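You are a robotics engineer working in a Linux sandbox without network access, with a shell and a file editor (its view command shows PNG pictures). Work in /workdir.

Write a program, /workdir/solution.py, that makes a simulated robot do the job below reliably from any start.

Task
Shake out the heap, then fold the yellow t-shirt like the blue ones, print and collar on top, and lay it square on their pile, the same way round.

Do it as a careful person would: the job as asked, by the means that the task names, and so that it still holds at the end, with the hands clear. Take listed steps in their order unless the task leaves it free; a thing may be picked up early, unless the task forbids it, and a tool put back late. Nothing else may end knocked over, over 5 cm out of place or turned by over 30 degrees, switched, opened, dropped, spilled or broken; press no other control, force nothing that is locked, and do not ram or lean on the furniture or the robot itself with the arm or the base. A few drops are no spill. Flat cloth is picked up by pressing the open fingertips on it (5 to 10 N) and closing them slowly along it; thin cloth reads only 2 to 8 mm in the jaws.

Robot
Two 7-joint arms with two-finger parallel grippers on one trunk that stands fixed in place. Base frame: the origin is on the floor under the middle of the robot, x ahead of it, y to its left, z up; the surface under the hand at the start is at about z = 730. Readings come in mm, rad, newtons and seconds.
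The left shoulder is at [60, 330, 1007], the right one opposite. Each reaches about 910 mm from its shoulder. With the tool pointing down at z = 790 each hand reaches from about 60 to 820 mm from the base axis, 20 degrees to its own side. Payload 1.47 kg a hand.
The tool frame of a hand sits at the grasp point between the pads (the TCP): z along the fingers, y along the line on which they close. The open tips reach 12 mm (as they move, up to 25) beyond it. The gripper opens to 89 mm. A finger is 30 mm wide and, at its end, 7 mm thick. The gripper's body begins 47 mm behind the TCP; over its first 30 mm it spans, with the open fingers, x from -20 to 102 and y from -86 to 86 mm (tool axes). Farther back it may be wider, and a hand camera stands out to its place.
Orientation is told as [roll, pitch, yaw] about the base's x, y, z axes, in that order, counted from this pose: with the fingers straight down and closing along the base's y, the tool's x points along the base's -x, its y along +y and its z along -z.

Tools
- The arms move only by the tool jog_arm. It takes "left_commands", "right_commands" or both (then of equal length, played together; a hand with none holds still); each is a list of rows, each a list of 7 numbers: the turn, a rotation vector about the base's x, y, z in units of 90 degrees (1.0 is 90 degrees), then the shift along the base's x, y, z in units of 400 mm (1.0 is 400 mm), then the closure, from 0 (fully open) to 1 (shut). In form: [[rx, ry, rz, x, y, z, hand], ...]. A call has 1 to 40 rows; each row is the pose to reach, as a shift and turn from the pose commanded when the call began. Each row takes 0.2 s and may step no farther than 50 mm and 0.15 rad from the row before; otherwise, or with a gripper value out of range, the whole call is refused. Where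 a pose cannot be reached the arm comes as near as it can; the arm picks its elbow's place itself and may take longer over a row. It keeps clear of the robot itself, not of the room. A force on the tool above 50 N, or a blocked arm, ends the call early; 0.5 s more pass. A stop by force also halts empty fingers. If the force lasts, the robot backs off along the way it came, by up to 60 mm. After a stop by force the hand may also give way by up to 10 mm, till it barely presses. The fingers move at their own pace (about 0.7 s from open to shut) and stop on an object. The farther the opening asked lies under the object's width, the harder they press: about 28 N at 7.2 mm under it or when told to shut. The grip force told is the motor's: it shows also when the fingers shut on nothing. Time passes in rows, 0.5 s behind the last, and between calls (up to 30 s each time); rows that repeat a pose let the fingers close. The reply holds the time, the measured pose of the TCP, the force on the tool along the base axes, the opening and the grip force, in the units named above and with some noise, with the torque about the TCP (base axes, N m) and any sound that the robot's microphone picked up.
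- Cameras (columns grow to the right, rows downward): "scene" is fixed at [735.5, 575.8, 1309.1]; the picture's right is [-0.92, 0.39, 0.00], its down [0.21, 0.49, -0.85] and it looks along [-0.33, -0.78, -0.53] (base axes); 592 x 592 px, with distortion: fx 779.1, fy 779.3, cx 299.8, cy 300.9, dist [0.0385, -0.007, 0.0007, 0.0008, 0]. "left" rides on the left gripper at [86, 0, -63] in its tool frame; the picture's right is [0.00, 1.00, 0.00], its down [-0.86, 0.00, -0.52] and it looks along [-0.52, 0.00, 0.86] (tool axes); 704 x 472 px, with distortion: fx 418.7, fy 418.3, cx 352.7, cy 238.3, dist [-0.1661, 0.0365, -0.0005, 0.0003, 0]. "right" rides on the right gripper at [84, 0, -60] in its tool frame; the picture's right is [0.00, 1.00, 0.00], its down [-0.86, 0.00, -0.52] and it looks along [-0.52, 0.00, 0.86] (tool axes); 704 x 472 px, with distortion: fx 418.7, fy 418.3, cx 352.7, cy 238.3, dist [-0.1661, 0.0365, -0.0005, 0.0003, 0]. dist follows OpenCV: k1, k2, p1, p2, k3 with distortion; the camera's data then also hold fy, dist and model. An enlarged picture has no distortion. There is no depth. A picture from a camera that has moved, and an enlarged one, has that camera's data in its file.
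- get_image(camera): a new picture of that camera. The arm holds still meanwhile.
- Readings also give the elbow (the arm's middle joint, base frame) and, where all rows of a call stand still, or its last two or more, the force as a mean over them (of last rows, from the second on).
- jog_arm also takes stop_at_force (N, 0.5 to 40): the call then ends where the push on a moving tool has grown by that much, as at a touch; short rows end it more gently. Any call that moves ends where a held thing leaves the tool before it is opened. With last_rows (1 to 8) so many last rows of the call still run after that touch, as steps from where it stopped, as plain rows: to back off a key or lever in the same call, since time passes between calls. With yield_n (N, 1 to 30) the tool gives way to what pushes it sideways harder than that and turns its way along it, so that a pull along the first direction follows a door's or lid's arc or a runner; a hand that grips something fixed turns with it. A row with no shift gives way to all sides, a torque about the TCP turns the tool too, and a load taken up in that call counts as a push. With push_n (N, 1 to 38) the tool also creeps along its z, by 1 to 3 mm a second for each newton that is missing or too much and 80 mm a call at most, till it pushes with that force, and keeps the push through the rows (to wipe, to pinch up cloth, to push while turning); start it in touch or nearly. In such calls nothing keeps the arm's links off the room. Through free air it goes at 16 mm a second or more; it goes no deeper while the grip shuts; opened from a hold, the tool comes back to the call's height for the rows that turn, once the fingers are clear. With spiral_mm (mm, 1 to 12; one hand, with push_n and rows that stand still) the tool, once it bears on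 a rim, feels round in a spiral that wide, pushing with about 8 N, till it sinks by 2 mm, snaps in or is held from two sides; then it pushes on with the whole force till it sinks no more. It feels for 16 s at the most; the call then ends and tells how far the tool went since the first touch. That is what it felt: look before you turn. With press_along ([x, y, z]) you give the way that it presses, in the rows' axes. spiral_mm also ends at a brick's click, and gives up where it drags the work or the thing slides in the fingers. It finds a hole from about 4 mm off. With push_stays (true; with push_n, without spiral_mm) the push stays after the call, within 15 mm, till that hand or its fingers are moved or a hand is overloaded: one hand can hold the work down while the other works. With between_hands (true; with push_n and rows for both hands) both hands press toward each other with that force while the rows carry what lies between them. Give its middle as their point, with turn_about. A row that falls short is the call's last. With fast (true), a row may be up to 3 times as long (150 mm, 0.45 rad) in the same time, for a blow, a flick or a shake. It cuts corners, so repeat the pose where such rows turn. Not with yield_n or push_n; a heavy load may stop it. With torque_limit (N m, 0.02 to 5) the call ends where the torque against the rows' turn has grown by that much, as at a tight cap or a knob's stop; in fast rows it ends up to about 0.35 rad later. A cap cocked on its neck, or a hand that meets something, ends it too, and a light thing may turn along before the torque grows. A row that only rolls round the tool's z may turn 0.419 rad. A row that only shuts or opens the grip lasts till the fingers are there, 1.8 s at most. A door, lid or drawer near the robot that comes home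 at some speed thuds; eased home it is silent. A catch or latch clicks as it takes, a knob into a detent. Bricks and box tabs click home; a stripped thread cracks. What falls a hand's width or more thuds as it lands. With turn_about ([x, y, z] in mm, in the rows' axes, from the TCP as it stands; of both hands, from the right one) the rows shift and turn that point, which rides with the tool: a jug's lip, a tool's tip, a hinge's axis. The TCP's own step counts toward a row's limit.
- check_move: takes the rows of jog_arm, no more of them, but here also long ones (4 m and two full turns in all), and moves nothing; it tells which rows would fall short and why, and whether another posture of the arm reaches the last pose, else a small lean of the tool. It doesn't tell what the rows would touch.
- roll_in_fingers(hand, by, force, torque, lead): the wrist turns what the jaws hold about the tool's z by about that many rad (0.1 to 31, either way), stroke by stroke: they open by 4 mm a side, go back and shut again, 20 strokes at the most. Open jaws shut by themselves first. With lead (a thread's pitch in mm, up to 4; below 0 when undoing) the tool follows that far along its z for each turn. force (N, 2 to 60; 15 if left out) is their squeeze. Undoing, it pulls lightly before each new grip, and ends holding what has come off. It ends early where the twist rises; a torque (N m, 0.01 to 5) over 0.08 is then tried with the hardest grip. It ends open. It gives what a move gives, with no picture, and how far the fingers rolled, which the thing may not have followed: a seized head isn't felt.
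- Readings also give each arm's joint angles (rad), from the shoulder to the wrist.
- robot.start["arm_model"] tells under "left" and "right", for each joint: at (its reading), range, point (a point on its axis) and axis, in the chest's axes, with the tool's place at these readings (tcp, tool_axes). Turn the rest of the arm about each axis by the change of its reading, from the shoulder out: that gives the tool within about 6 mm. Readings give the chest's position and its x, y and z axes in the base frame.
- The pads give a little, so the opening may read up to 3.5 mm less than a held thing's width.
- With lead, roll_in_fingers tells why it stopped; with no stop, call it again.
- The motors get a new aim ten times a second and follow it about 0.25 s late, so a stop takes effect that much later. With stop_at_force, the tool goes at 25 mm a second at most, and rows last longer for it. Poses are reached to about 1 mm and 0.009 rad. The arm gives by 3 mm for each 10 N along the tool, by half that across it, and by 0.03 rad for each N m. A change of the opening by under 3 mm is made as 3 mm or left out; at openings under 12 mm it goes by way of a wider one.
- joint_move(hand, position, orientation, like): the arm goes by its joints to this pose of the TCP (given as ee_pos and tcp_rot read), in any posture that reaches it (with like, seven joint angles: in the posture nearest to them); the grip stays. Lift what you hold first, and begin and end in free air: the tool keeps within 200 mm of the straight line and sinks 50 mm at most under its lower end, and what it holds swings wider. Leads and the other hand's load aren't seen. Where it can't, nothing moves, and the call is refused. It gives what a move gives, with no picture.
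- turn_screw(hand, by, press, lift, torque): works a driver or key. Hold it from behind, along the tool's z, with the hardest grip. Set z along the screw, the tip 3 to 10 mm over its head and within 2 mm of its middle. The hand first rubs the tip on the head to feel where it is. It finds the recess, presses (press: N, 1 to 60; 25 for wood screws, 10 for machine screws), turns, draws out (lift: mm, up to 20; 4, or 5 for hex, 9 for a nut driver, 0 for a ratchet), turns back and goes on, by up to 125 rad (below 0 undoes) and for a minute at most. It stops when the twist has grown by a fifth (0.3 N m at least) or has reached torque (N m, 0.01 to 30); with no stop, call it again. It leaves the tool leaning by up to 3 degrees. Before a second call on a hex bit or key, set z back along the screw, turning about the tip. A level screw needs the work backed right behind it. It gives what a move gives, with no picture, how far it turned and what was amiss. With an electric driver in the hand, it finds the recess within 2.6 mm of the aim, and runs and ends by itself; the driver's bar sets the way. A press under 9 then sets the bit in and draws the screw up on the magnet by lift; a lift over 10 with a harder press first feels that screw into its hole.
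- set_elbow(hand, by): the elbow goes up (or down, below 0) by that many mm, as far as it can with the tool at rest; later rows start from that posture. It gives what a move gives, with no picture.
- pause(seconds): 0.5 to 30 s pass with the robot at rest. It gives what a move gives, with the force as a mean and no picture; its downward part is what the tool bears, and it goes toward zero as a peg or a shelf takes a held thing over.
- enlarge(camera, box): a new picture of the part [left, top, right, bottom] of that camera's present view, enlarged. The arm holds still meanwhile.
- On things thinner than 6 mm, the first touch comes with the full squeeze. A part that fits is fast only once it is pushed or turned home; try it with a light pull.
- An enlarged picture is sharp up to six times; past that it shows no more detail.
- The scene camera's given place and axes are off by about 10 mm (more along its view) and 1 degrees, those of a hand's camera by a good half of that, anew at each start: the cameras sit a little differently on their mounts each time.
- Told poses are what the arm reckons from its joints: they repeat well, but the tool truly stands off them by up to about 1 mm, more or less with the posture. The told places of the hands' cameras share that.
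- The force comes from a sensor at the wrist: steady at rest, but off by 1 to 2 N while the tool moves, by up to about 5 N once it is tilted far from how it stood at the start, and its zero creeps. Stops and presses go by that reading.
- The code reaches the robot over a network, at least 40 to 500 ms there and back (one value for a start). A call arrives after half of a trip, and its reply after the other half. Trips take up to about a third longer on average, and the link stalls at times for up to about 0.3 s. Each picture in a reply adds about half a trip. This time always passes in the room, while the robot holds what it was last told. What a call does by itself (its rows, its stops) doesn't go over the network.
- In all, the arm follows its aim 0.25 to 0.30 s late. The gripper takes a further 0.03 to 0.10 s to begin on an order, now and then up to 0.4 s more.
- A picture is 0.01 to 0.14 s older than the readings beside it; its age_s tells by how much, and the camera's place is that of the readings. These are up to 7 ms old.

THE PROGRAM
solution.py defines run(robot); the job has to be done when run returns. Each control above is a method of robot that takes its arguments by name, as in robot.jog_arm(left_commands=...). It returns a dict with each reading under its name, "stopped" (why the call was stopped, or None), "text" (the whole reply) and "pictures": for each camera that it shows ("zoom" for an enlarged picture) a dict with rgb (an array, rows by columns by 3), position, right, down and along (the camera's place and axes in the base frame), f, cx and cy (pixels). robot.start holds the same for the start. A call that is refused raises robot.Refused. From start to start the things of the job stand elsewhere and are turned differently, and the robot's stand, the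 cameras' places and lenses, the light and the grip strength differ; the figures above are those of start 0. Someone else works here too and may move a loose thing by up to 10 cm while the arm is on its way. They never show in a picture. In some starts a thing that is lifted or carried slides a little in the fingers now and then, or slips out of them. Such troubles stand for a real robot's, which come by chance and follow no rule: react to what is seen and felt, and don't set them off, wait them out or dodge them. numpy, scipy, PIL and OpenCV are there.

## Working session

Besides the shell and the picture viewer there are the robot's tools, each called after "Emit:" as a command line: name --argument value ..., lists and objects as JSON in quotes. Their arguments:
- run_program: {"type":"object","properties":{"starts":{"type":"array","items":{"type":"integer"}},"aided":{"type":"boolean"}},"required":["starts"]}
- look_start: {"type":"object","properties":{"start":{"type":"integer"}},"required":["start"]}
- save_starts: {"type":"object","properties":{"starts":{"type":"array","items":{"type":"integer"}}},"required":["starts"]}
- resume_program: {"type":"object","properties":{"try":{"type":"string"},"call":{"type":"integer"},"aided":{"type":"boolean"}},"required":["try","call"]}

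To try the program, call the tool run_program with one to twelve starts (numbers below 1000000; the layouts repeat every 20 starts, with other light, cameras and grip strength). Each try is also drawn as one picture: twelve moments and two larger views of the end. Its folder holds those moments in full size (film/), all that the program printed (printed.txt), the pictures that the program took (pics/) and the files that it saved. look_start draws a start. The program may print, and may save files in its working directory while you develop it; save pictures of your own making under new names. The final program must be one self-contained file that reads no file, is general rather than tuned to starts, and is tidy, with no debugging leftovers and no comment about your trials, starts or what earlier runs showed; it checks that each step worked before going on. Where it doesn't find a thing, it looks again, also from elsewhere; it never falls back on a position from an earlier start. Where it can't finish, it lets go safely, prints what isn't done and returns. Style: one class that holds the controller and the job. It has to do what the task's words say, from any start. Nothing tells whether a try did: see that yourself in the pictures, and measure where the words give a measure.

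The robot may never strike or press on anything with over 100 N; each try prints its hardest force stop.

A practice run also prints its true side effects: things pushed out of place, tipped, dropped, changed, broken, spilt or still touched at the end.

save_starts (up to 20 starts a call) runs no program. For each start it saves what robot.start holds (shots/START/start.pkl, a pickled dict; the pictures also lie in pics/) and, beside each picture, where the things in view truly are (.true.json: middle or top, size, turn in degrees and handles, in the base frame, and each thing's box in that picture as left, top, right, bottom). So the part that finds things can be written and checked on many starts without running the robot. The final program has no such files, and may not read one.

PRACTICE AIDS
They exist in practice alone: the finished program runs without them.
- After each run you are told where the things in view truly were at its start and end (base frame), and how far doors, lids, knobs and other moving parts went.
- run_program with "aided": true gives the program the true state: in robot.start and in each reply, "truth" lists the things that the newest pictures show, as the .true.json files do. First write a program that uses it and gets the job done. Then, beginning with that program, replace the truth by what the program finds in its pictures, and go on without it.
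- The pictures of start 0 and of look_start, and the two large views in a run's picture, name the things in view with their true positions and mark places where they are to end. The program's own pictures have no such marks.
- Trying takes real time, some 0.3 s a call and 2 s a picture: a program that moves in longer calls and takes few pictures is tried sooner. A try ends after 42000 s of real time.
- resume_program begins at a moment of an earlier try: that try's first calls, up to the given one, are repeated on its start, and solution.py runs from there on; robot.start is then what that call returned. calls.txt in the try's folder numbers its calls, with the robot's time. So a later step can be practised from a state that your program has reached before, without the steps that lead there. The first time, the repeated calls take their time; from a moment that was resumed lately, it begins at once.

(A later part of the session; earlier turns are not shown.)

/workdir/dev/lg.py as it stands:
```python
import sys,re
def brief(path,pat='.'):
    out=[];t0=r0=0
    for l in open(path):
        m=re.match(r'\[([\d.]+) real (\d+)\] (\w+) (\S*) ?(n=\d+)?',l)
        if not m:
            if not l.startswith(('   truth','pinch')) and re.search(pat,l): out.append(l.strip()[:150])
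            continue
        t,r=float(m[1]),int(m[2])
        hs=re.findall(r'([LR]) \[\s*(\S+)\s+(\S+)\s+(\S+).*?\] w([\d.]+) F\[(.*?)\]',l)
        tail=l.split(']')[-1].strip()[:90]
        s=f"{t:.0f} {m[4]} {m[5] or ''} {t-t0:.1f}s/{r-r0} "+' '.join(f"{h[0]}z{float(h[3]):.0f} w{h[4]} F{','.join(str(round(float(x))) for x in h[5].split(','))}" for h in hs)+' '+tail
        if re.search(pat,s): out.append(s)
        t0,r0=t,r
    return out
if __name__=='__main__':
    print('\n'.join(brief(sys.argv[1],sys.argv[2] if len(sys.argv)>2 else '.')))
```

View /workdir/v/b.png

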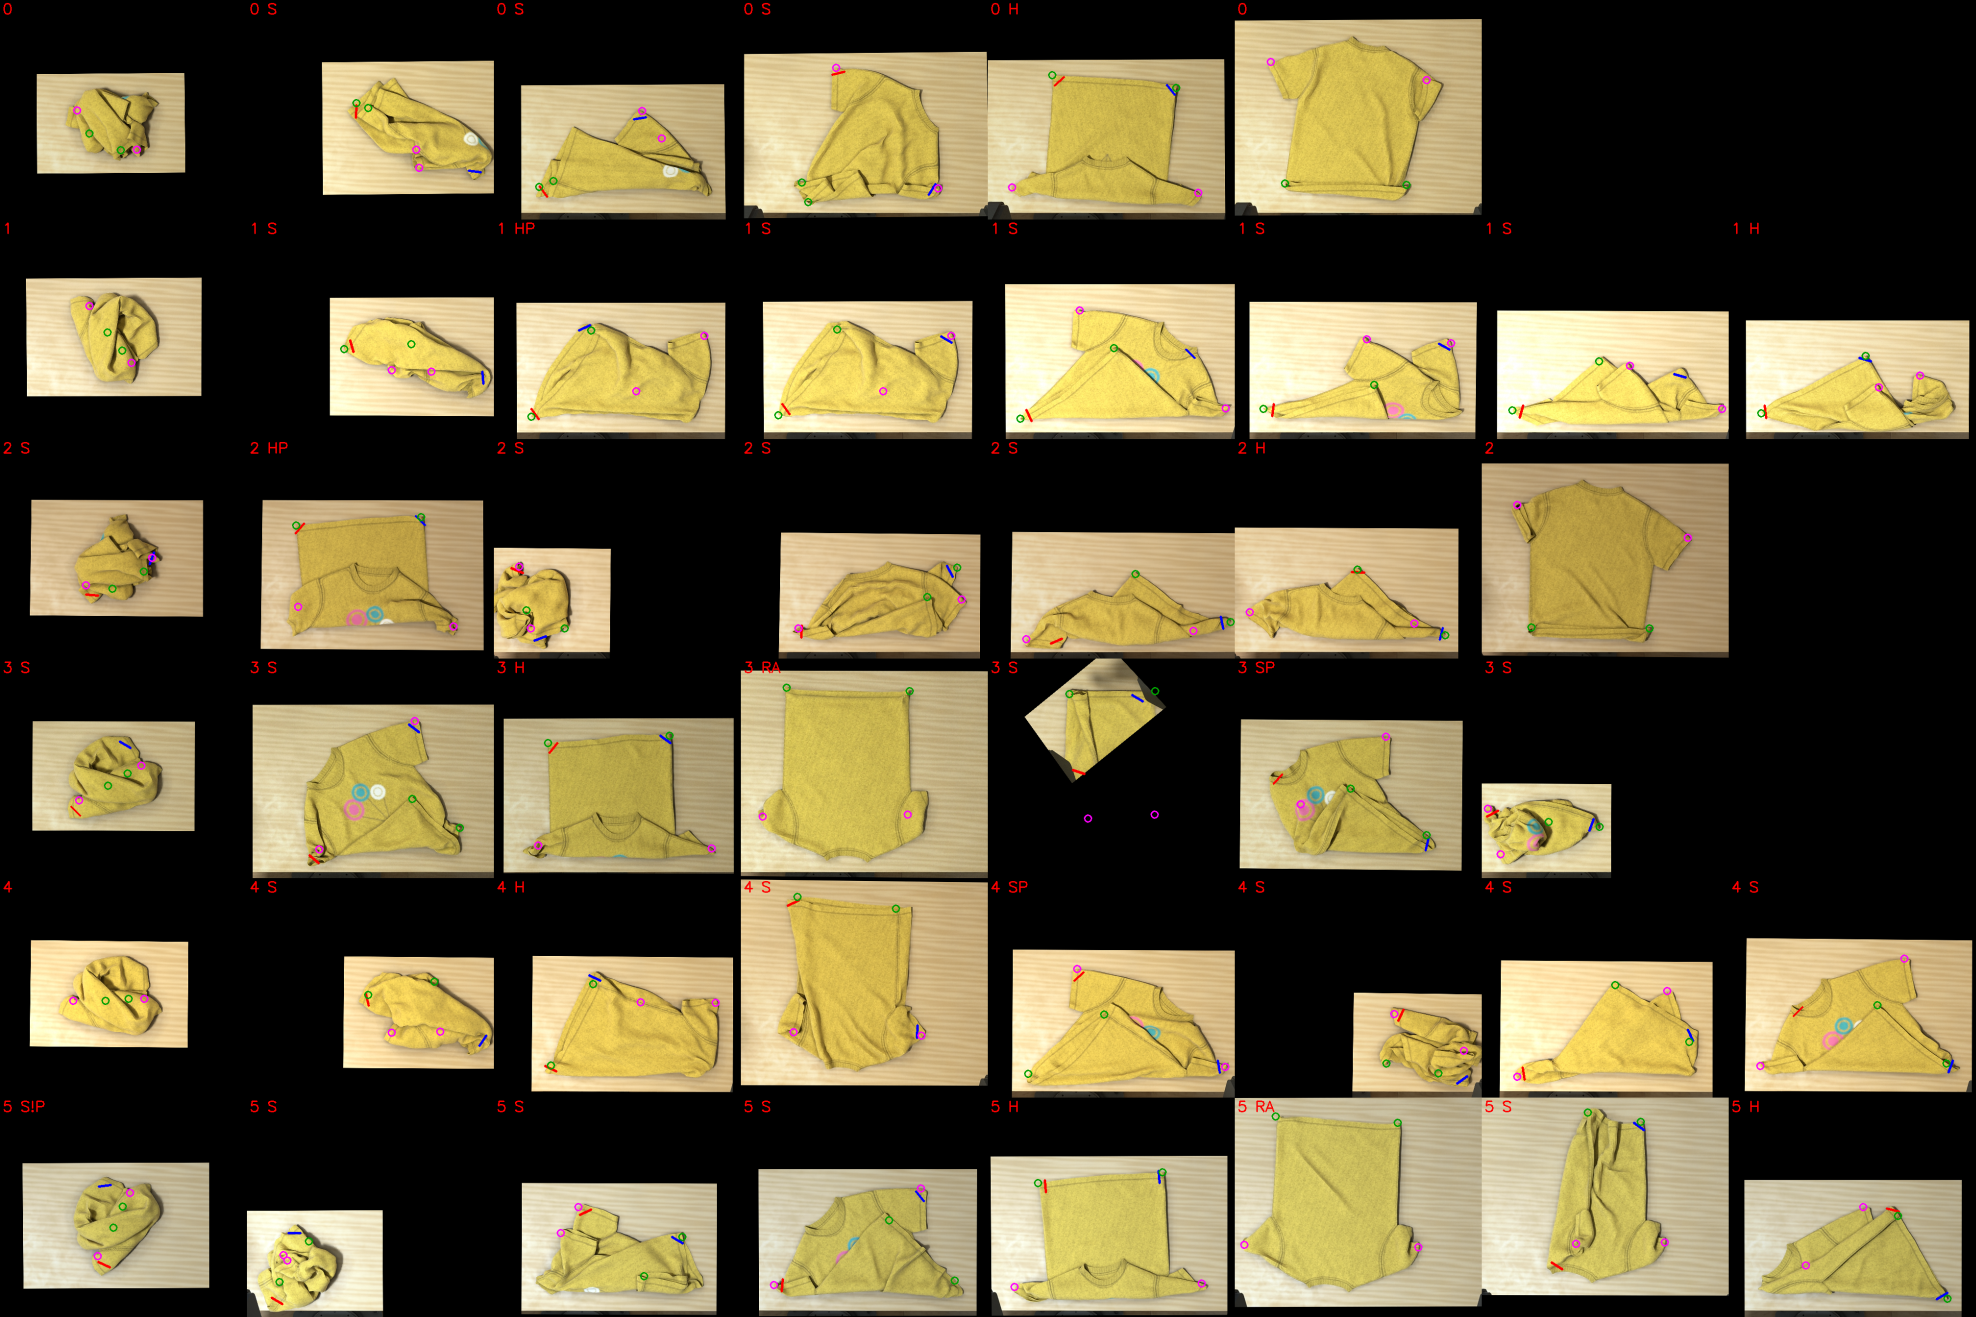

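View /workdir/v/a.png

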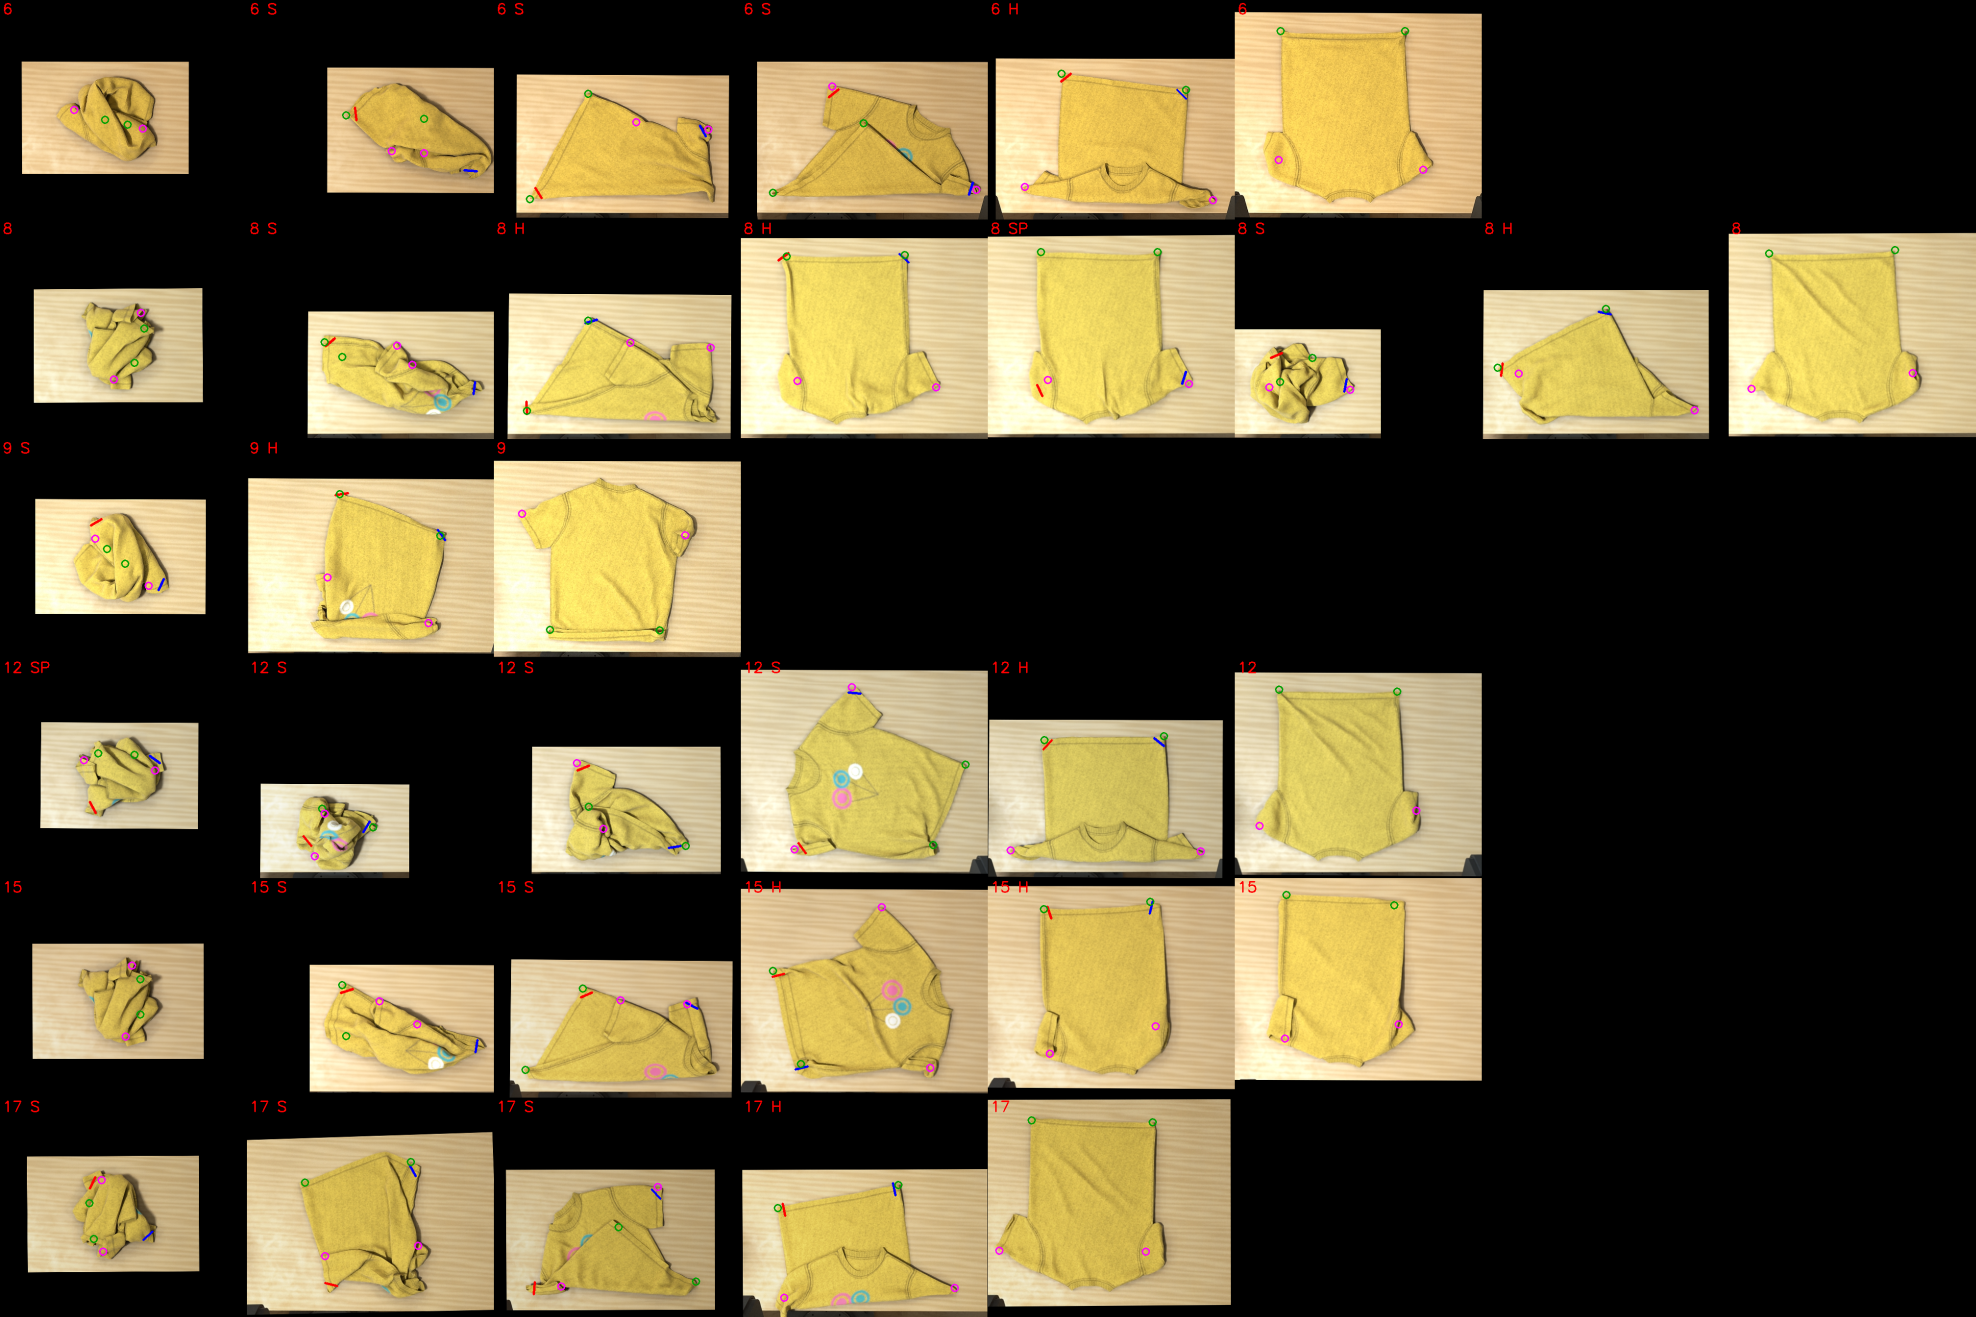

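```bash
cd /workdir; for s in 1 2 3 4 5 8 9 12; do echo "=== $s"; python3 dev/lg.py runs/007_start$s/log.txt | grep -v "pic " | grep -B4 -A0 -E "put_down|left the tool|other arm|force|reach" | cut -c1-170 | grep -v retire | head -32; done
```

```text
=== 1
=== 2
=== 3
=== 4
=== 5
=== 8
=== 9
=== 12Traceback (most recent call last):
  File "/workdir/dev/lg.py", line 17, in <module>
    print('\n'.join(brief(sys.argv[1],sys.argv[2] if len(sys.argv)>2 else '.')))
                    ~~~~~^^^^^^^^^^^^^^^^^^^^^^^^^^^^^^^^^^^^^^^^^^^^^^^^^^^^^
  File "/workdir/dev/lg.py", line 12, in brief
    s=f"{t:.0f} {m[4]} {m[5] or ''} {t-t0:.1f}s/{r-r0} "+' '.join(f"{h[0]}z{float(h[3]):.0f} w{h[4]} F{','.join(str(round(float(x))) for x in h[5].split(','))}" for h in hs)+' '+tail
                                                         ~~~~~~~~^^^^^^^^^^^^^^^^^^^^^^^^^^^^^^^^^^^^^^^^^^^^^^^^^^^^^^^^^^^^^^^^^^^^^^^^^^^^^^^^^^^^^^^^^^^^^^^^^^^^^^^^^^^^
  File "/workdir/dev/lg.py", line 12, in <genexpr>
    s=f"{t:.0f} {m[4]} {m[5] or ''} {t-t0:.1f}s/{r-r0} "+' '.join(f"{h[0]}z{float(h[3]):.0f} w{h[4]} F{','.join(str(round(float(x))) for x in h[5].split(','))}" for h in hs)+' '+tail
                                                                            ~~~~~^^^^^^
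ValueError: could not convert string to float: '1074.1]'
Traceback (most recent call last):
  File "/workdir/dev/lg.py", line 17, in <module>
    print('\n'.join(brief(sys.argv[1],sys.argv[2] if len(sys.argv)>2 else '.')))
                    ~~~~~^^^^^^^^^^^^^^^^^^^^^^^^^^^^^^^^^^^^^^^^^^^^^^^^^^^^^
  File "/workdir/dev/lg.py", line 12, in brief
    s=f"{t:.0f} {m[4]} {m[5] or ''} {t-t0:.1f}s/{r-r0} "+' '.join(f"{h[0]}z{float(h[3]):.0f} w{h[4]} F{','.join(str(round(float(x))) for x in h[5].split(','))}" for h in hs)+' '+tail
                                                         ~~~~~~~~^^^^^^^^^^^^^^^^^^^^^^^^^^^^^^^^^^^^^^^^^^^^^^^^^^^^^^^^^^^^^^^^^^^^^^^^^^^^^^^^^^^^^^^^^^^^^^^^^^^^^^^^^^^^
  File "/workdir/dev/lg.py", line 12, in <genexpr>
    s=f"{t:.0f} {m[4]} {m[5] or ''} {t-t0:.1f}s/{r-r0} "+' '.join(f"{h[0]}z{float(h[3]):.0f} w{h[4]} F{','.join(str(round(float(x))) for x in h[5].split(','))}" for h in hs)+' '+tail
                                                                            ~~~~~^^^^^^
ValueError: could not convert string to float: '1074.5]'
Traceback (most recent call last):
  File "/workdir/dev/lg.py", line 17, in <module>
    print('\n'.join(brief(sys.argv[1],sys.argv[2] if len(sys.argv)>2 else '.')))
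                    ~~~~~^^^^^^^^^^^^^^^^^^^^^^^^^^^^^^^^^^^^^^^^^^^^^^^^^^^^^
  File "/workdir/dev/lg.py", line 12, in brief
    s=f"{t:.0f} {m[4]} {m[5] or ''} {t-t0:.1f}s/{r-r0} "+' '.join(f"{h[0]}z{float(h[3]):.0f} w{h[4]} F{','.join(str(round(float(x))) for x in h[5].split(','))}" for h in hs)+' '+tail
                                                         ~~~~~~~~^^^^^^^^^^^^^^^^^^^^^^^^^^^^^^^^^^^^^^^^^^^^^^^^^^^^^^^^^^^^^^^^^^^^^^^^^^^^^^^^^^^^^^^^^^^^^^^^^^^^^^^^^^^^
  File "/workdir/dev/lg.py", line 12, in <genexpr>
    s=f"{t:.0f} {m[4]} {m[5] or ''} {t-t0:.1f}s/{r-r0} "+' '.join(f"{h[0]}z{float(h[3]):.0f} w{h[4]} F{','.join(str(round(float(x))) for x in h[5].split(','))}" for h in hs)+' '+tail
                                                                            ~~~~~^^^^^^
ValueError: could not convert string to float: '1073.9]'
Traceback (most recent call last):
  File "/workdir/dev/lg.py", line 17, in <module>
    print('\n'.join(brief(sys.argv[1],sys.argv[2] if len(sys.argv)>2 else '.')))
                    ~~~~~^^^^^^^^^^^^^^^^^^^^^^^^^^^^^^^^^^^^^^^^^^^^^^^^^^^^^
  File "/workdir/dev/lg.py", line 12, in brief
    s=f"{t:.0f} {m[4]} {m[5] or ''} {t-t0:.1f}s/{r-r0} "+' '.join(f"{h[0]}z{float(h[3]):.0f} w{h[4]} F{','.join(str(round(float(x))) for x in h[5].split(','))}" for h in hs)+' '+tail
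                                                         ~~~~~~~~^^^^^^^^^^^^^^^^^^^^^^^^^^^^^^^^^^^^^^^^^^^^^^^^^^^^^^^^^^^^^^^^^^^^^^^^^^^^^^^^^^^^^^^^^^^^^^^^^^^^^^^^^^^^
  File "/workdir/dev/lg.py", line 12, in <genexpr>
    s=f"{t:.0f} {m[4]} {m[5] or ''} {t-t0:.1f}s/{r-r0} "+' '.join(f"{h[0]}z{float(h[3]):.0f} w{h[4]} F{','.join(str(round(float(x))) for x in h[5].split(','))}" for h in hs)+' '+tail
                                                                            ~~~~~^^^^^^
ValueError: could not convert string to float: '1074.2]'
Traceback (most recent call last):
  File "/workdir/dev/lg.py", line 17, in <module>
    print('\n'.join(brief(sys.argv[1],sys.argv[2] if len(sys.argv)>2 else '.')))
                    ~~~~~^^^^^^^^^^^^^^^^^^^^^^^^^^^^^^^^^^^^^^^^^^^^^^^^^^^^^
  File "/workdir/dev/lg.py", line 12, in brief
    s=f"{t:.0f} {m[4]} {m[5] or ''} {t-t0:.1f}s/{r-r0} "+' '.join(f"{h[0]}z{float(h[3]):.0f} w{h[4]} F{','.join(str(round(float(x))) for x in h[5].split(','))}" for h in hs)+' '+tail
                                                         ~~~~~~~~^^^^^^^^^^^^^^^^^^^^^^^^^^^^^^^^^^^^^^^^^^^^^^^^^^^^^^^^^^^^^^^^^^^^^^^^^^^^^^^^^^^^^^^^^^^^^^^^^^^^^^^^^^^^
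  File "/workdir/dev/lg.py", line 12, in <genexpr>
    s=f"{t:.0f} {m[4]} {m[5] or ''} {t-t0:.1f}s/{r-r0} "+' '.join(f"{h[0]}z{float(h[3]):.0f} w{h[4]} F{','.join(str(round(float(x))) for x in h[5].split(','))}" for h in hs)+' '+tail
                                                                            ~~~~~^^^^^^
ValueError: could not convert string to float: '1073.9]'
Traceback (most recent call last):
  File "/workdir/dev/lg.py", line 17, in <module>
    print('\n'.join(brief(sys.argv[1],sys.argv[2] if len(sys.argv)>2 else '.')))
                    ~~~~~^^^^^^^^^^^^^^^^^^^^^^^^^^^^^^^^^^^^^^^^^^^^^^^^^^^^^
  File "/workdir/dev/lg.py", line 12, in brief
    s=f"{t:.0f} {m[4]} {m[5] or ''} {t-t0:.1f}s/{r-r0} "+' '.join(f"{h[0]}z{float(h[3]):.0f} w{h[4]} F{','.join(str(round(float(x))) for x in h[5].split(','))}" for h in hs)+' '+tail
                                                         ~~~~~~~~^^^^^^^^^^^^^^^^^^^^^^^^^^^^^^^^^^^^^^^^^^^^^^^^^^^^^^^^^^^^^^^^^^^^^^^^^^^^^^^^^^^^^^^^^^^^^^^^^^^^^^^^^^^^
  File "/workdir/dev/lg.py", line 12, in <genexpr>
    s=f"{t:.0f} {m[4]} {m[5] or ''} {t-t0:.1f}s/{r-r0} "+' '.join(f"{h[0]}z{float(h[3]):.0f} w{h[4]} F{','.join(str(round(float(x))) for x in h[5].split(','))}" for h in hs)+' '+tail
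                                                                            ~~~~~^^^^^^
ValueError: could not convert string to float: '1073.8]'
Traceback (most recent call last):
  File "/workdir/dev/lg.py", line 17, in <module>
    print('\n'.join(brief(sys.argv[1],sys.argv[2] if len(sys.argv)>2 else '.')))
                    ~~~~~^^^^^^^^^^^^^^^^^^^^^^^^^^^^^^^^^^^^^^^^^^^^^^^^^^^^^
  File "/workdir/dev/lg.py", line 12, in brief
    s=f"{t:.0f} {m[4]} {m[5] or ''} {t-t0:.1f}s/{r-r0} "+' '.join(f"{h[0]}z{float(h[3]):.0f} w{h[4]} F{','.join(str(round(float(x))) for x in h[5].split(','))}" for h in hs)+' '+tail
                                                         ~~~~~~~~^^^^^^^^^^^^^^^^^^^^^^^^^^^^^^^^^^^^^^^^^^^^^^^^^^^^^^^^^^^^^^^^^^^^^^^^^^^^^^^^^^^^^^^^^^^^^^^^^^^^^^^^^^^^
  File "/workdir/dev/lg.py", line 12, in <genexpr>
    s=f"{t:.0f} {m[4]} {m[5] or ''} {t-t0:.1f}s/{r-r0} "+' '.join(f"{h[0]}z{float(h[3]):.0f} w{h[4]} F{','.join(str(round(float(x))) for x in h[5].split(','))}" for h in hs)+' '+tail
                                                                            ~~~~~^^^^^^
ValueError: could not convert string to float: '1074.4]'
Traceback (most recent call last):
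  File "/workdir/dev/lg.py", line 17, in <module>
    print('\n'.join(brief(sys.argv[1],sys.argv[2] if len(sys.argv)>2 else '.')))
                    ~~~~~^^^^^^^^^^^^^^^^^^^^^^^^^^^^^^^^^^^^^^^^^^^^^^^^^^^^^
  File "/workdir/dev/lg.py", line 12, in brief
    s=f"{t:.0f} {m[4]} {m[5] or ''} {t-t0:.1f}s/{r-r0} "+' '.join(f"{h[0]}z{float(h[3]):.0f} w{h[4]} F{','.join(str(round(float(x))) for x in h[5].split(','))}" for h in hs)+' '+tail
                                                         ~~~~~~~~^^^^^^^^^^^^^^^^^^^^^^^^^^^^^^^^^^^^^^^^^^^^^^^^^^^^^^^^^^^^^^^^^^^^^^^^^^^^^^^^^^^^^^^^^^^^^^^^^^^^^^^^^^^^
  File "/workdir/dev/lg.py", line 12, in <genexpr>
    s=f"{t:.0f} {m[4]} {m[5] or ''} {t-t0:.1f}s/{r-r0} "+' '.join(f"{h[0]}z{float(h[3]):.0f} w{h[4]} F{','.join(str(round(float(x))) for x in h[5].split(','))}" for h in hs)+' '+tail
                                                                            ~~~~~^^^^^^
ValueError: could not convert string to float: '1074.2]'
```

```bash
cd /workdir; python3 dev/lg.py runs/007_start17/log.txt | cut -c1-150 | grep -v "pic " | tail -52
```

```text
Traceback (most recent call last):
  File "/workdir/dev/lg.py", line 17, in <module>
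    print('\n'.join(brief(sys.argv[1],sys.argv[2] if len(sys.argv)>2 else '.')))
                    ~~~~~^^^^^^^^^^^^^^^^^^^^^^^^^^^^^^^^^^^^^^^^^^^^^^^^^^^^^
  File "/workdir/dev/lg.py", line 12, in brief
    s=f"{t:.0f} {m[4]} {m[5] or ''} {t-t0:.1f}s/{r-r0} "+' '.join(f"{h[0]}z{float(h[3]):.0f} w{h[4]} F{','.join(str(round(float(x))) for x in h[5].split(','))}" for h in hs)+' '+tail
                                                         ~~~~~~~~^^^^^^^^^^^^^^^^^^^^^^^^^^^^^^^^^^^^^^^^^^^^^^^^^^^^^^^^^^^^^^^^^^^^^^^^^^^^^^^^^^^^^^^^^^^^^^^^^^^^^^^^^^^^
  File "/workdir/dev/lg.py", line 12, in <genexpr>
    s=f"{t:.0f} {m[4]} {m[5] or ''} {t-t0:.1f}s/{r-r0} "+' '.join(f"{h[0]}z{float(h[3]):.0f} w{h[4]} F{','.join(str(round(float(x))) for x in h[5].split(','))}" for h in hs)+' '+tail
                                                                            ~~~~~^^^^^^
ValueError: could not convert string to float: '1073.9]'
```

```bash
cd /workdir; sed -i 's/\\s+(\\S+)\.\*?\\\] w/\\s+([\\d.]+)\\s*\\] w/' dev/lg.py; python3 dev/lg.py runs/007_start17/log.txt 2>&1 | cut -c1-130 | grep -v "pic " | tail -36; for s in 1 2 3 4 5 8 9 12; do echo "=== $s"; python3 dev/lg.py runs/007_start$s/log.txt 2>&1 | grep -v -E "pic |SPREAD|SHIRT" | grep -B3 -A0 -E "left the tool|other arm|reach|put_down n=[2-9]|put_down n=1[0-9]" | cut -c1-150 | head -20; done
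```

```text
91 spread n=12 2.6s/192 Lz1240 w3.1 F0,-4,-1 Rz1240 w3.1 F0,4,-1 stopped in row 6 (right hand): the force on the tool changed by a
98 spread n=23 7.0s/420 Lz855 w31.9 F0,0,0 Rz855 w31.9 F0,0,0 
102 retire n=13 3.5s/16 Lz1074 w88.8 F0,0,0 Rz1353 w88.8 F0,0,0 
SPREAD True None {'left': array([544.1,  21. , 730. , -79.4,   0. ,  -0. ]), 'right': array([ 596.8, -260.6,  730. ,  -79.4,    0.
106 pinch n=11 4.4s/25 Lz799 w33.6 F0,0,0 Rz799 w33.6 F0,0,0 
108 pinch n=5 2.3s/109 Lz757 w2.3 F-1,0,6 Rz757 w2.3 F-1,0,6 
111 spread n=6 2.8s/169 Lz1238 w2.3 F0,0,-1 Rz1237 w2.3 F0,0,0 
113 spread n=11 2.0s/82 Lz1239 w2.3 F0,-4,0 Rz1238 w2.3 F0,4,-1 stopped in row 4 (left hand): the force on the tool changed by as 
FRONT True
120 spread n=24 7.0s/235 Lz817 w22.5 F0,0,0 Rz820 w21.6 F0,0,0 
124 retire n=11 4.0s/17 Lz1077 w88.8 F0,0,0 Rz1356 w88.8 F0,0,0 
SHIRT 4 [ 334.6 -127.3   -1.8] flat True hem True up False
128 pinch n=10 4.2s/19 Lz799 w31.9 F-1,0,0 Rz802 w31.9 F0,0,0 
135 pinch n=5 6.7s/320 Lz757 w4.0 F-2,0,8 Rz761 w3.6 F-1,-1,4 
139 fold_over n=12 3.6s/166 Lz804 w31.9 F0,0,0 Rz809 w31.5 F0,0,0 
142 retire n=10 3.6s/15 Lz1074 w88.8 F0,0,0 Rz1354 w88.8 F0,0,0 
147 pinch n=13 4.2s/16 Lz802 w31.9 F0,0,0 Rz802 w31.9 F0,0,0 
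153 pinch n=5 6.6s/280 Lz761 w4.4 F0,-1,6 Rz758 w4.0 F0,0,5 
157 fold_over n=9 3.7s/155 Lz806 w32.3 F0,0,0 Rz804 w31.9 F0,0,0 
161 retire n=12 4.0s/12 Lz1074 w88.8 F0,0,1 Rz1355 w88.8 F0,0,0 
strip namespace(frame=array([ 566.9, -132.3,   -4.1]), size=array([411.9, 147.6]), fill=np.float64(0.9845341063817404), sticking_o
165 pinch n=8 3.8s/13 Lz800 w31.9 F0,0,0 Rz800 w31.5 F0,0,0 
167 pinch n=5 2.4s/76 Lz762 w1.7 F-1,-2,4 Rz761 w2.1 F0,2,7 
172 fold_over n=16 5.2s/190 Lz821 w31.5 F-1,0,0 Rz815 w31.9 F0,0,0 
174 retire n=7 2.2s/7 Lz1074 w88.4 F0,0,0 Rz1354 w88.8 F0,0,0 
178 watch n=10 3.4s/12 Lz1150 w88.4 F0,0,0 
packet namespace(frame=array([ 448.9, -117.9,    0.8]), size=array([204.8, 161.2]), fill=np.float64(0.9945573425410402), sticking_
carry wide -89.15764506963879 -0.8423747903938192
180 pinch n=8 2.5s/9 Rz797 w59.6 F0,0,0 
183 pinch n=5 2.8s/129 Rz762 w10.1 F-2,0,19 
186 carry n=9 2.5s/123 Rz1053 w9.2 F0,0,-1 
189 carry n=12 3.6s/176 Rz1042 w8.8 F0,0,-1 
193 carry n=11 3.3s/158 Rz824 w9.2 F3,0,6 
195 carry n=6 2.6s/134 Rz894 w45.1 F0,0,0 
199 retire n=12 3.6s/31 Lz1074 w88.4 F0,0,0 Rz1154 w88.4 F0,0,0 
placed namespace(frame=array([ 502. , -775.9,  162.6]), size=array([241.3, 163. ]), fill=np.float64(0.8828316392764186), sticking_
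=== 1
74 retire n=9 2.6s/10 Lz1074 w88.8 F0,0,-1 Rz1354 w88.8 F0,0,0 
77 pinch n=9 3.8s/15 Lz799 w26.0 F0,0,0 Rz799 w26.0 F0,0,0 
85 pinch n=6 7.5s/374 Lz756 w4.0 F0,0,6 Rz757 w0.0 F0,0,6 
87 put_down n=4 2.2s/73 Lz794 w32.0 F0,0,0 
=== 2
66 pinch n=6 7.2s/416 Lz758 w4.0 F0,0,6 Rz757 w1.2 F0,1,4 
68 spread n=6 1.9s/110 Lz1238 w4.0 F1,-1,-2 Rz1236 w0.8 F1,1,-2 
70 spread n=11 2.0s/144 Lz1239 w3.6 F0,-1,-2 Rz1240 w0.0 F0,0,0 stopped in row 4 (left hand): the force on the tool changed by as much as was asked; t
74 put_down n=9 3.9s/225 Lz808 w31.6 F0,-1,-1 
--
239 carry n=7 2.1s/12 Rz794 w59.5 F0,0,0 
243 carry n=9 3.4s/85 Rz760 w8.4 F0,0,1 
246 carry n=11 3.6s/147 Rz1084 w7.6 F0,0,-1 
251 carry n=17 4.5s/119 Rz1082 w6.8 F0,0,-1 right hand out of reach, approached as far as the arm can: row 15 (row 15: joint 1 at its 
254 put_down n=10 2.9s/77 Rz795 w6.8 F0,0,0 right hand out of reach, approached as far as the arm can: row 7 (row 7: the arm would mee
255 put_down n=1 1.2s/26 Lz1150 w88.3 F-2,0,-1 Rz795 w31.6 F0,0,0 
256 retire n=12 1.4s/26 Lz1150 w88.3 F-2,0,-1 Rz796 w31.9 F0,0,0 right hand out of reach, approached as far as the arm can: row 1 (row 1: the arm woul
=== 3
111 pinch n=11 4.9s/23 Lz799 w32.0 F0,0,0 Rz801 w32.0 F0,0,0 
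118 pinch n=5 6.9s/468 Lz758 w4.8 F2,0,8 Rz760 w4.5 F-1,0,3 
121 fold_over n=11 3.4s/217 Lz804 w32.0 F0,0,0 Rz811 w31.7 F0,0,1 
122 retire n=11 1.1s/13 Lz855 w32.0 F0,0,0 Rz925 w31.7 F0,0,2 left hand out of reach, approached as far as the arm can: row 1 (row 1: the arm would me
126 put_down n=1 3.4s/17 Lz854 w89.0 F0,0,0 Rz921 w89.0 F0,0,-1 
127 retire n=11 1.1s/5 Lz898 w89.0 F0,0,0 Rz923 w89.0 F0,0,0 left hand out of reach, approached as far as the arm can: row 1 (row 1: the arm would mee
--
165 pinch n=5 6.9s/225 Lz758 w4.8 F0,0,5 Rz757 w4.5 F-2,0,11 
167 spread n=6 2.8s/86 Lz1238 w3.8 F0,-1,0 Rz1239 w3.8 F0,0,0 
170 spread n=11 2.9s/83 Lz1240 w3.8 F1,0,0 Rz1241 w0.0 F0,-1,0 stopped in row 6 (right hand): the force on the tool changed by as much as was asked; t
174 put_down n=9 3.8s/168 Lz807 w27.2 F0,0,0 
=== 4
133 pinch n=5 6.8s/371 Lz757 w4.3 F-1,0,4 Rz757 w6.9 F-2,0,11 
135 spread n=6 2.8s/128 Lz1240 w4.0 F0,0,0 Rz1237 w5.9 F1,0,0 
138 spread n=12 2.4s/96 Lz1241 w0.0 F0,0,0 Rz1238 w5.0 F1,0,-1 stopped in row 5 (right hand): the force on the tool changed by as much as was asked; t
142 put_down n=9 4.1s/256 Rz807 w32.0 F1,0,0 
=== 5
42 pinch n=8 4.4s/20 Lz804 w31.9 F0,0,0 Rz799 w31.9 F0,0,1 
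50 pinch n=6 7.7s/577 Lz762 w4.4 F1,2,8 Rz759 w6.8 F0,1,7 
53 spread n=8 3.4s/152 Lz1236 w4.4 F0,0,0 Rz1236 w6.1 F-1,0,0 
58 spread n=11 5.3s/218 Lz1243 w4.4 F0,1,-1 Rz1241 w0.0 F-1,0,0 stopped in row 11 (right hand): the held thing left the tool; the commanded pose is no
62 put_down n=9 3.7s/247 Lz807 w30.4 F0,0,0 
--
189 pinch n=10 5.4s/17 Lz798 w31.9 F0,1,0 Rz801 w31.9 F0,0,0 
197 pinch n=6 7.7s/253 Lz758 w6.5 F1,1,8 Rz760 w2.9 F0,0,3 
200 fold_over n=11 3.7s/121 Lz803 w31.9 F0,0,0 Rz811 w31.9 F0,0,0 
203 retire n=10 2.4s/12 Lz853 w31.9 F0,0,0 Rz925 w31.9 F0,0,0 left hand out of reach, approached as far as the arm can: row 1 (row 1: the arm would me
208 pinch n=9 5.3s/18 Lz802 w31.9 F0,1,0 Rz796 w31.9 F0,0,0 
216 pinch n=6 7.8s/273 Lz763 w7.2 F-1,-1,6 Rz757 w3.6 F1,0,4 
218 fold_over n=16 1.9s/103 Lz763 w4.0 F0,0,2 Rz757 w3.6 F-2,0,6 left hand out of reach, approached as far as the arm can: row 4 (row 4: the arm is st
221 put_down n=4 2.9s/87 Lz796 w31.9 F0,0,0 Rz796 w31.5 F0,0,0 stops so far: 1, the hardest at 63 N
=== 8
119 pinch n=5 6.6s/469 Lz757 w4.8 F2,0,7 Rz757 w3.9 F-1,0,7 
121 spread n=6 1.9s/137 Lz1239 w4.4 F0,0,1 Rz1239 w3.9 F-1,0,0 
124 spread n=11 2.6s/164 Lz1239 w4.4 F0,0,0 Rz1239 w0.0 F0,0,0 stopped in row 5 (right hand): the force on the tool changed by as much as was asked; t
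126 put_down n=9 2.6s/140 Lz807 w31.5 F1,0,1 
=== 9
155 carry n=7 2.4s/9 Rz794 w59.9 F0,0,0 
163 carry n=9 7.9s/290 Rz760 w6.3 F0,0,0 
166 carry n=12 3.5s/160 Rz1084 w5.9 F0,0,-1 
172 carry n=17 5.2s/194 Rz1080 w5.9 F0,0,-1 right hand out of reach, approached as far as the arm can: row 14 (row 14: joint 1 at its 
175 put_down n=10 3.1s/115 Rz801 w5.9 F0,-1,0 right hand out of reach, approached as far as the arm can: row 7 (row 7: the arm would mee
176 put_down n=1 1.3s/43 Lz1150 w88.8 F0,0,-1 Rz801 w31.8 F0,-1,0 
182 retire n=12 5.7s/136 Lz1094 w88.8 F0,0,0 Rz1087 w88.8 F0,0,-1 right hand out of reach, approached as far as the arm can: row 8 (row 8: joint 6, 7 
=== 12
44 pinch n=6 7.5s/670 Lz759 w3.9 F1,1,7 Rz760 w4.5 F2,1,8 
46 spread n=6 2.0s/113 Lz1236 w3.9 F0,0,-1 Rz1236 w3.9 F1,0,0 
49 spread n=11 3.4s/206 Lz1240 w3.9 F0,0,0 Rz1239 w0.0 F0,0,0 stopped in row 7 (right hand): the force on the tool changed by as much as was asked; th
52 put_down n=9 3.4s/240 Lz808 w31.9 F0,0,0 
```

```bash
cd /workdir; sed -n 48,66p runs/007_start17/calls.txt | cut -c1-220; cat runs/007_start17/printed.txt | head; for s in 0 1 2 3 4 5 6 8 9 12 15 17; do echo -n "$s: "; python3 dev/lg.py runs/007_start$s/log.txt | grep -E "pinch n=[56] " | grep -E "z7[56]" | awk '{printf "%s(%s,%s) ", $4,$6,$9}' | sed 's#/[0-9]*##g; s/w//g'; echo; done; grep -h "other arm" runs/007_start3/log.txt | head -2 | cut -c200-700;  grep -h "row 4: the arm is st" runs/007_start5/log.txt | cut -c200-800
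```

```text
48 108.5 s jog_arm
49 111.3 s jog_arm
50 113.3 s jog_arm
51 113.4 s get_image
52 120.3 s jog_arm
53 124.3 s jog_arm
54 124.4 s get_image
55 124.7 s enlarge
56 128.5 s jog_arm
57 135.2 s jog_arm
58 138.8 s jog_arm
59 142.4 s jog_arm
60 142.5 s get_image
61 142.8 s enlarge
62 146.6 s jog_arm
63 153.2 s jog_arm
64 156.9 s jog_arm
65 160.9 s jog_arm
66 161.0 s get_image
0: 6.6s(6.7,) 6.8s(4.8,4.5) 6.6s(4.5,4.0) 6.7s(2.9,7.2) 2.3s(1.6,2.9) 6.6s(3.2,3.5) 6.6s(4.5,4.5) 6.8s(7.2,6.7) 2.3s(4.8,) 
1: 2.8s(4.8,) 7.1s(3.2,2.3) 7.5s(4.0,0.0) 7.6s(4.0,3.2) 7.8s(6.8,3.6) 3.0s(3.2,3.6) 3.3s(3.2,3.2) 11.8s(4.0,2.9) 
2: 7.2s(4.8,6.0) 7.2s(4.0,1.2) 7.4s(7.6,4.8) 2.8s(4.0,3.1) 11.8s(5.2,4.0) 2.9s(2.4,3.6) 7.5s(6.8,3.1) 7.3s(6.5,3.1) 7.1s(7.2,4.8) 
3: 2.4s(3.8,4.8) 6.8s(6.1,3.5) 6.7s(4.8,2.6) 6.9s(4.8,4.5) 6.8s(4.8,1.9) 6.9s(4.8,4.5) 2.3s(3.8,3.8) 
4: 3.3s(4.3,) 6.7s(5.0,6.3) 3.3s(2.6,2.6) 6.8s(3.6,3.6) 6.8s(4.3,6.9) 6.8s(3.6,5.6) 6.8s(5.3,3.6) 6.7s(4.3,7.3) 
5: 7.7s(4.4,6.8) 7.5s(6.5,5.5) 3.3s(2.9,2.1) 7.5s(6.8,3.6) 7.7s(6.8,2.5) 7.7s(6.5,2.9) 7.8s(7.2,3.6) 3.6s(2.5,2.1) 3.7s(3.6,3.2) 3.4s(2.9,2.9) 
6: 3.2s(4.5,) 7.5s(3.2,3.8) 7.9s(4.8,4.5) 7.5s(4.5,6.4) 3.3s(3.2,2.6) 3.4s(4.5,3.2) 7.4s(5.1,3.5) 7.5s(5.8,3.8) 3.5s(9.3,) 
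8: 2.2s(4.8,) 6.6s(3.9,4.4) 6.6s(4.8,2.3) 2.1s(2.3,2.3) 6.6s(4.8,3.9) 6.6s(6.4,4.4) 2.7s(3.2,2.1) 6.9s(4.4,4.4) 6.7s(4.8,2.1) 2.9s(4.4,2.3) 2.2s(3.9,4.4) 3.5s(3.2,) 
9: 2.4s(3.7,3.7) 7.0s(1.9,5.9) 6.9s(5.2,5.2) 7.0s(4.1,3.7) 6.9s(4.4,7.0) 
12: 7.5s(3.9,4.5) 3.3s(6.4,3.6) 7.6s(3.1,5.3) 12.0s(3.6,3.9) 7.5s(3.1,3.9) 7.7s(6.7,3.6) 7.7s(3.6,3.6) 7.4s(2.0,5.6) 7.3s(6.4,) 
15: 7.1s(6.5,) 7.2s(3.6,6.8) 7.3s(2.5,6.8) 7.4s(7.2,3.2) 11.7s(3.2,3.6) 7.3s(6.8,2.9) 7.1s(7.6,2.9) 7.3s(7.6,6.5) 7.2s(8.0,7.2) 3.6s(3.6,) 
17: 6.7s(4.0,4.8) 6.8s(6.3,3.6) 2.4s(3.1,3.1) 2.3s(2.3,2.3) 6.7s(4.0,3.6) 6.6s(4.4,4.0) 2.4s(1.7,2.1) 2.8s(10.1,) 
-0.5] left hand out of reach, approached as far as the arm can: row 1 (row 1: the arm would meet the other arm; short by 69.0 mm and 0.0 rad)
7 -0.5] left hand out of reach, approached as far as the arm can: row 1 (row 1: the arm would meet the other arm; short by 26.0 mm and 0.0 rad)
0.9  1.4] left hand out of reach, approached as far as the arm can: row 4 (row 4: the arm is stretched; short by 25.0 mm and 0.052 rad) stops so far: 1, the hardest at 63 N stopped in row 4 (left hand): the force on the tool passed its limit at 63 N (the readings are from after the stop); the commanded pose is now the measured one
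```

```bash
cd /workdir; python3 dev/lg.py runs/005_start0/log.txt | head -50 | cut -c1-140; grep -n "def pinch" -A28 runs/005_start0/solution.py
```

```text
5 left  5.1s/25  
9 right  3.8s/24  
11  n=6 1.9s/6  
14  n=6 2.9s/11  
17  n=7 3.1s/10  
19  n=7 2.3s/7  
mount [ 0.9 -2.9 -8.4] [-0.4  0.2 -0.3] [477, np.float64(0.6478505330459726), 122]
22 look n=7 3.2s/11  
area 28233.0
layout 0 width 32 fling 0
25 above n=7 2.6s/29  
26 down n=4 1.5s/68  
34 close n=8 8.1s/642  
40 shake n=19 5.6s/358  
46 lay n=18 5.6s/281  
48 look n=7 2.2s/25  
area 49392.0
51 above n=7 2.7s/12  
52 down n=4 1.5s/47  
55 close n=8 3.2s/195  
61 shake n=18 5.3s/336  
66 lay n=18 5.7s/257  
68 look n=7 2.1s/7  
area 48953.25
71 above n=7 2.8s/9  
73 down n=4 1.4s/31  
76 close n=8 3.6s/141  
78 lift n=5 1.9s/72  
81 stretch n=6 2.7s/102  stopped in row 5 (left hand): the force on the tool changed by as much as was asked; the c
span 537.7322876343295
83 shake n=8 2.5s/90  
89 lay n=19 5.3s/170  
91 look n=7 2.1s/13  
area 87243.75
93 above n=7 2.6s/10  
95 down n=4 1.5s/36  
102 close n=8 7.7s/321  
105 lift n=5 2.5s/92  
107 stretch n=6 1.8s/66  stopped in row 3 (left hand): the force on the tool changed by as much as was asked; the c
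span 434.00428969355994
110 shake n=8 2.7s/90  
115 lay n=19 5.9s/179  
118 look n=7 2.1s/22  
area 105455.25
120 above n=7 2.8s/11  
122 down n=4 1.5s/23  
125 close n=8 3.3s/103  
128 lift n=6 2.7s/71  
129 stretch n=11 1.6s/39  stopped in row 3 (right hand): the force on the tool changed by as much as was asked; the 
span 307.70038537397994
254:def pinch_pose(h, xy, out, z=TABLE):
255-    radial = np.degrees(np.arctan2(xy[1]-330*SIDE[h], xy[0]-60))
256-    best = None
257-    for off in range(-180, 180, 10):
258-        az = radial+wrap(out+off-radial)
259-        if abs(az-radial) > 140: continue
260-        for lean in range(0, 50, 5):
261-            p = PL(xy[0], xy[1], z+15*np.sin(np.radians(lean)), az, lean)
262-            if stretch_of(h, p) < 618:
263-                cost = min(abs(off), 180-abs(off))+1.5*lean+(25 if abs(off) > 90 else 0)
264-                if best is None or cost < best[0]: best = (cost, p)
265-                break
266-    if best is None: return None
267-    p = best[1]
268-    p[:2] += 0.5*15*unit(p[4:6])*(np.linalg.norm(p[4:6]) > 0)
269-    return p
270-
271-CENTRES = {(521,-155):0,(538,-153):1,(515,-162):2,(516,-151):3,(523,-148):4,(509,-159):5,(528,-148):6,(515,-151):7,(516,-171):8,(515,-178):9,(542,-161):10,(533,-172):12,(533,-150):13,(532,-181):14,(518,-173):15,(531,-174):16,(531,-156):17,(513,-153):18,(539,-154):19}
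272-PARK = P(400, 380, 1050, 250)
273-WATCH = P(480, 420, 1080, 270, 0, -59)
274-OVER = view_pose(480, -200, 1450, 0, 31)
275-
276-class Job(Rig):
277-    def setup(s):
278-        s.jmove('left', P(400, 380, 1050, 250), [0, -0.3, 0, 2.0, 0, 1.3, 1.2])
279-        s.jmove('right', P(450, -250, 1100), [0.2, -0.3, 0, 2.0, 0, 1.3, 0.2])
280-        ps = []
281-        for i, v in enumerate([view_pose(520, -170, 1230, 65, 31), view_pose(500, -430, 1400, 0, 31), view_pose(500, -700, 1230, -75, 31), view_pose(500, -620, 1150, 0, 31)]):
282-            s.move(right=v, step=100, hold=1); ps.append(s.pic('right', f'v{i}'))
--
297:    def pinch(s, holds, width):
298-        ps = {h: pinch_pose(h, *holds[h]) for h in holds}
299-        log('pinch', holds, ps)
300-        g = 1-width/89
301-        up = lambda p, dz: p+[0, 0, dz, 0, 0, 0]
302-        extra = {'left': [WATCH]*3} if 'left' not in ps else {}
303-        s.move(**{h: [G(up(p, 130), g), up(p, 45), up(p, 45)] for h, p in ps.items()}, **extra, step=120, tag='above')
304-        s.move(**{h: [up(p, 8), up(p, -0.5), up(p, -0.5)] for h, p in ps.items()}, step=20, tag='down')
305-        s.move(**{h: [G(up(p, -0.5), g+(1-g)*k/4) for k in (1, 2, 3, 4, 4)]+[up(p, 30), up(p, 110)] for h, p in ps.items()}, tag='close')
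306-        return ps
307-    def one(s, S, tip, width):
308-        ps = s.pinch({'right': tip_hold(S, tip)}, width)
309-        H = lambda x, y, z: PL(x, y, z, 20, 50)
310-        s.move(right=[H(560, -150, 1390)]+[H(560, -150+a*58, 1360+a*40) for a in (1, 1, -1, -1, 1, 1, -1, -1, 1)]+[H(600, 100, 1380)], step=[100]+[149]*9+[100], tag='shake')
311-        s.pic('left', 'hang')
312-        s.move(right=[H(590, 60, 1320), P(400, -490, 748, 110), G(P(400, -490, 748, 110), .45), P(400, -490, 748, 110), P(400, -490, 748, 110)], step=65, tag='lay')
313-    def two(s, S, a, b, width, depth, fling, most=120):
314-        ha, hb = tip_hold(S, a), tip_hold(S, b)
315-        if ha[0][1] < hb[0][1]: ha, hb = hb, ha
316-        d = np.linalg.norm(ha[0]-hb[0])
317-        if d < 170: log('too near'); return ha[0], hb[0]
318-        ps = s.pinch({'left': ha, 'right': hb}, width)
319-        line = np.degrees(np.arctan2(*(ha[0]-hb[0])[::-1]))
320-        yaw = {h: np.clip(ps[h][3]+90-line, *((190, 290) if h == 'left' else (70, 170))) for h in ps}
321-        def both(way, d): return {h: [np.r_[P(w[0], -195+SIDE[h]*d/2, w[1], yaw[h], w[2], 0), w[3:]] for w in way] for h in ps}
322-        top = TABLE+depth+50
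323-        s.move(**both([(500, top, 30)], d), step=90, tag='lift')
324-        s.move(**both([(500, top, 30)], d+most), step=10, stop_at_force=4, tag='stretch')
325-        d = s.pose('left')[1]-s.pose('right')[1]-8
```

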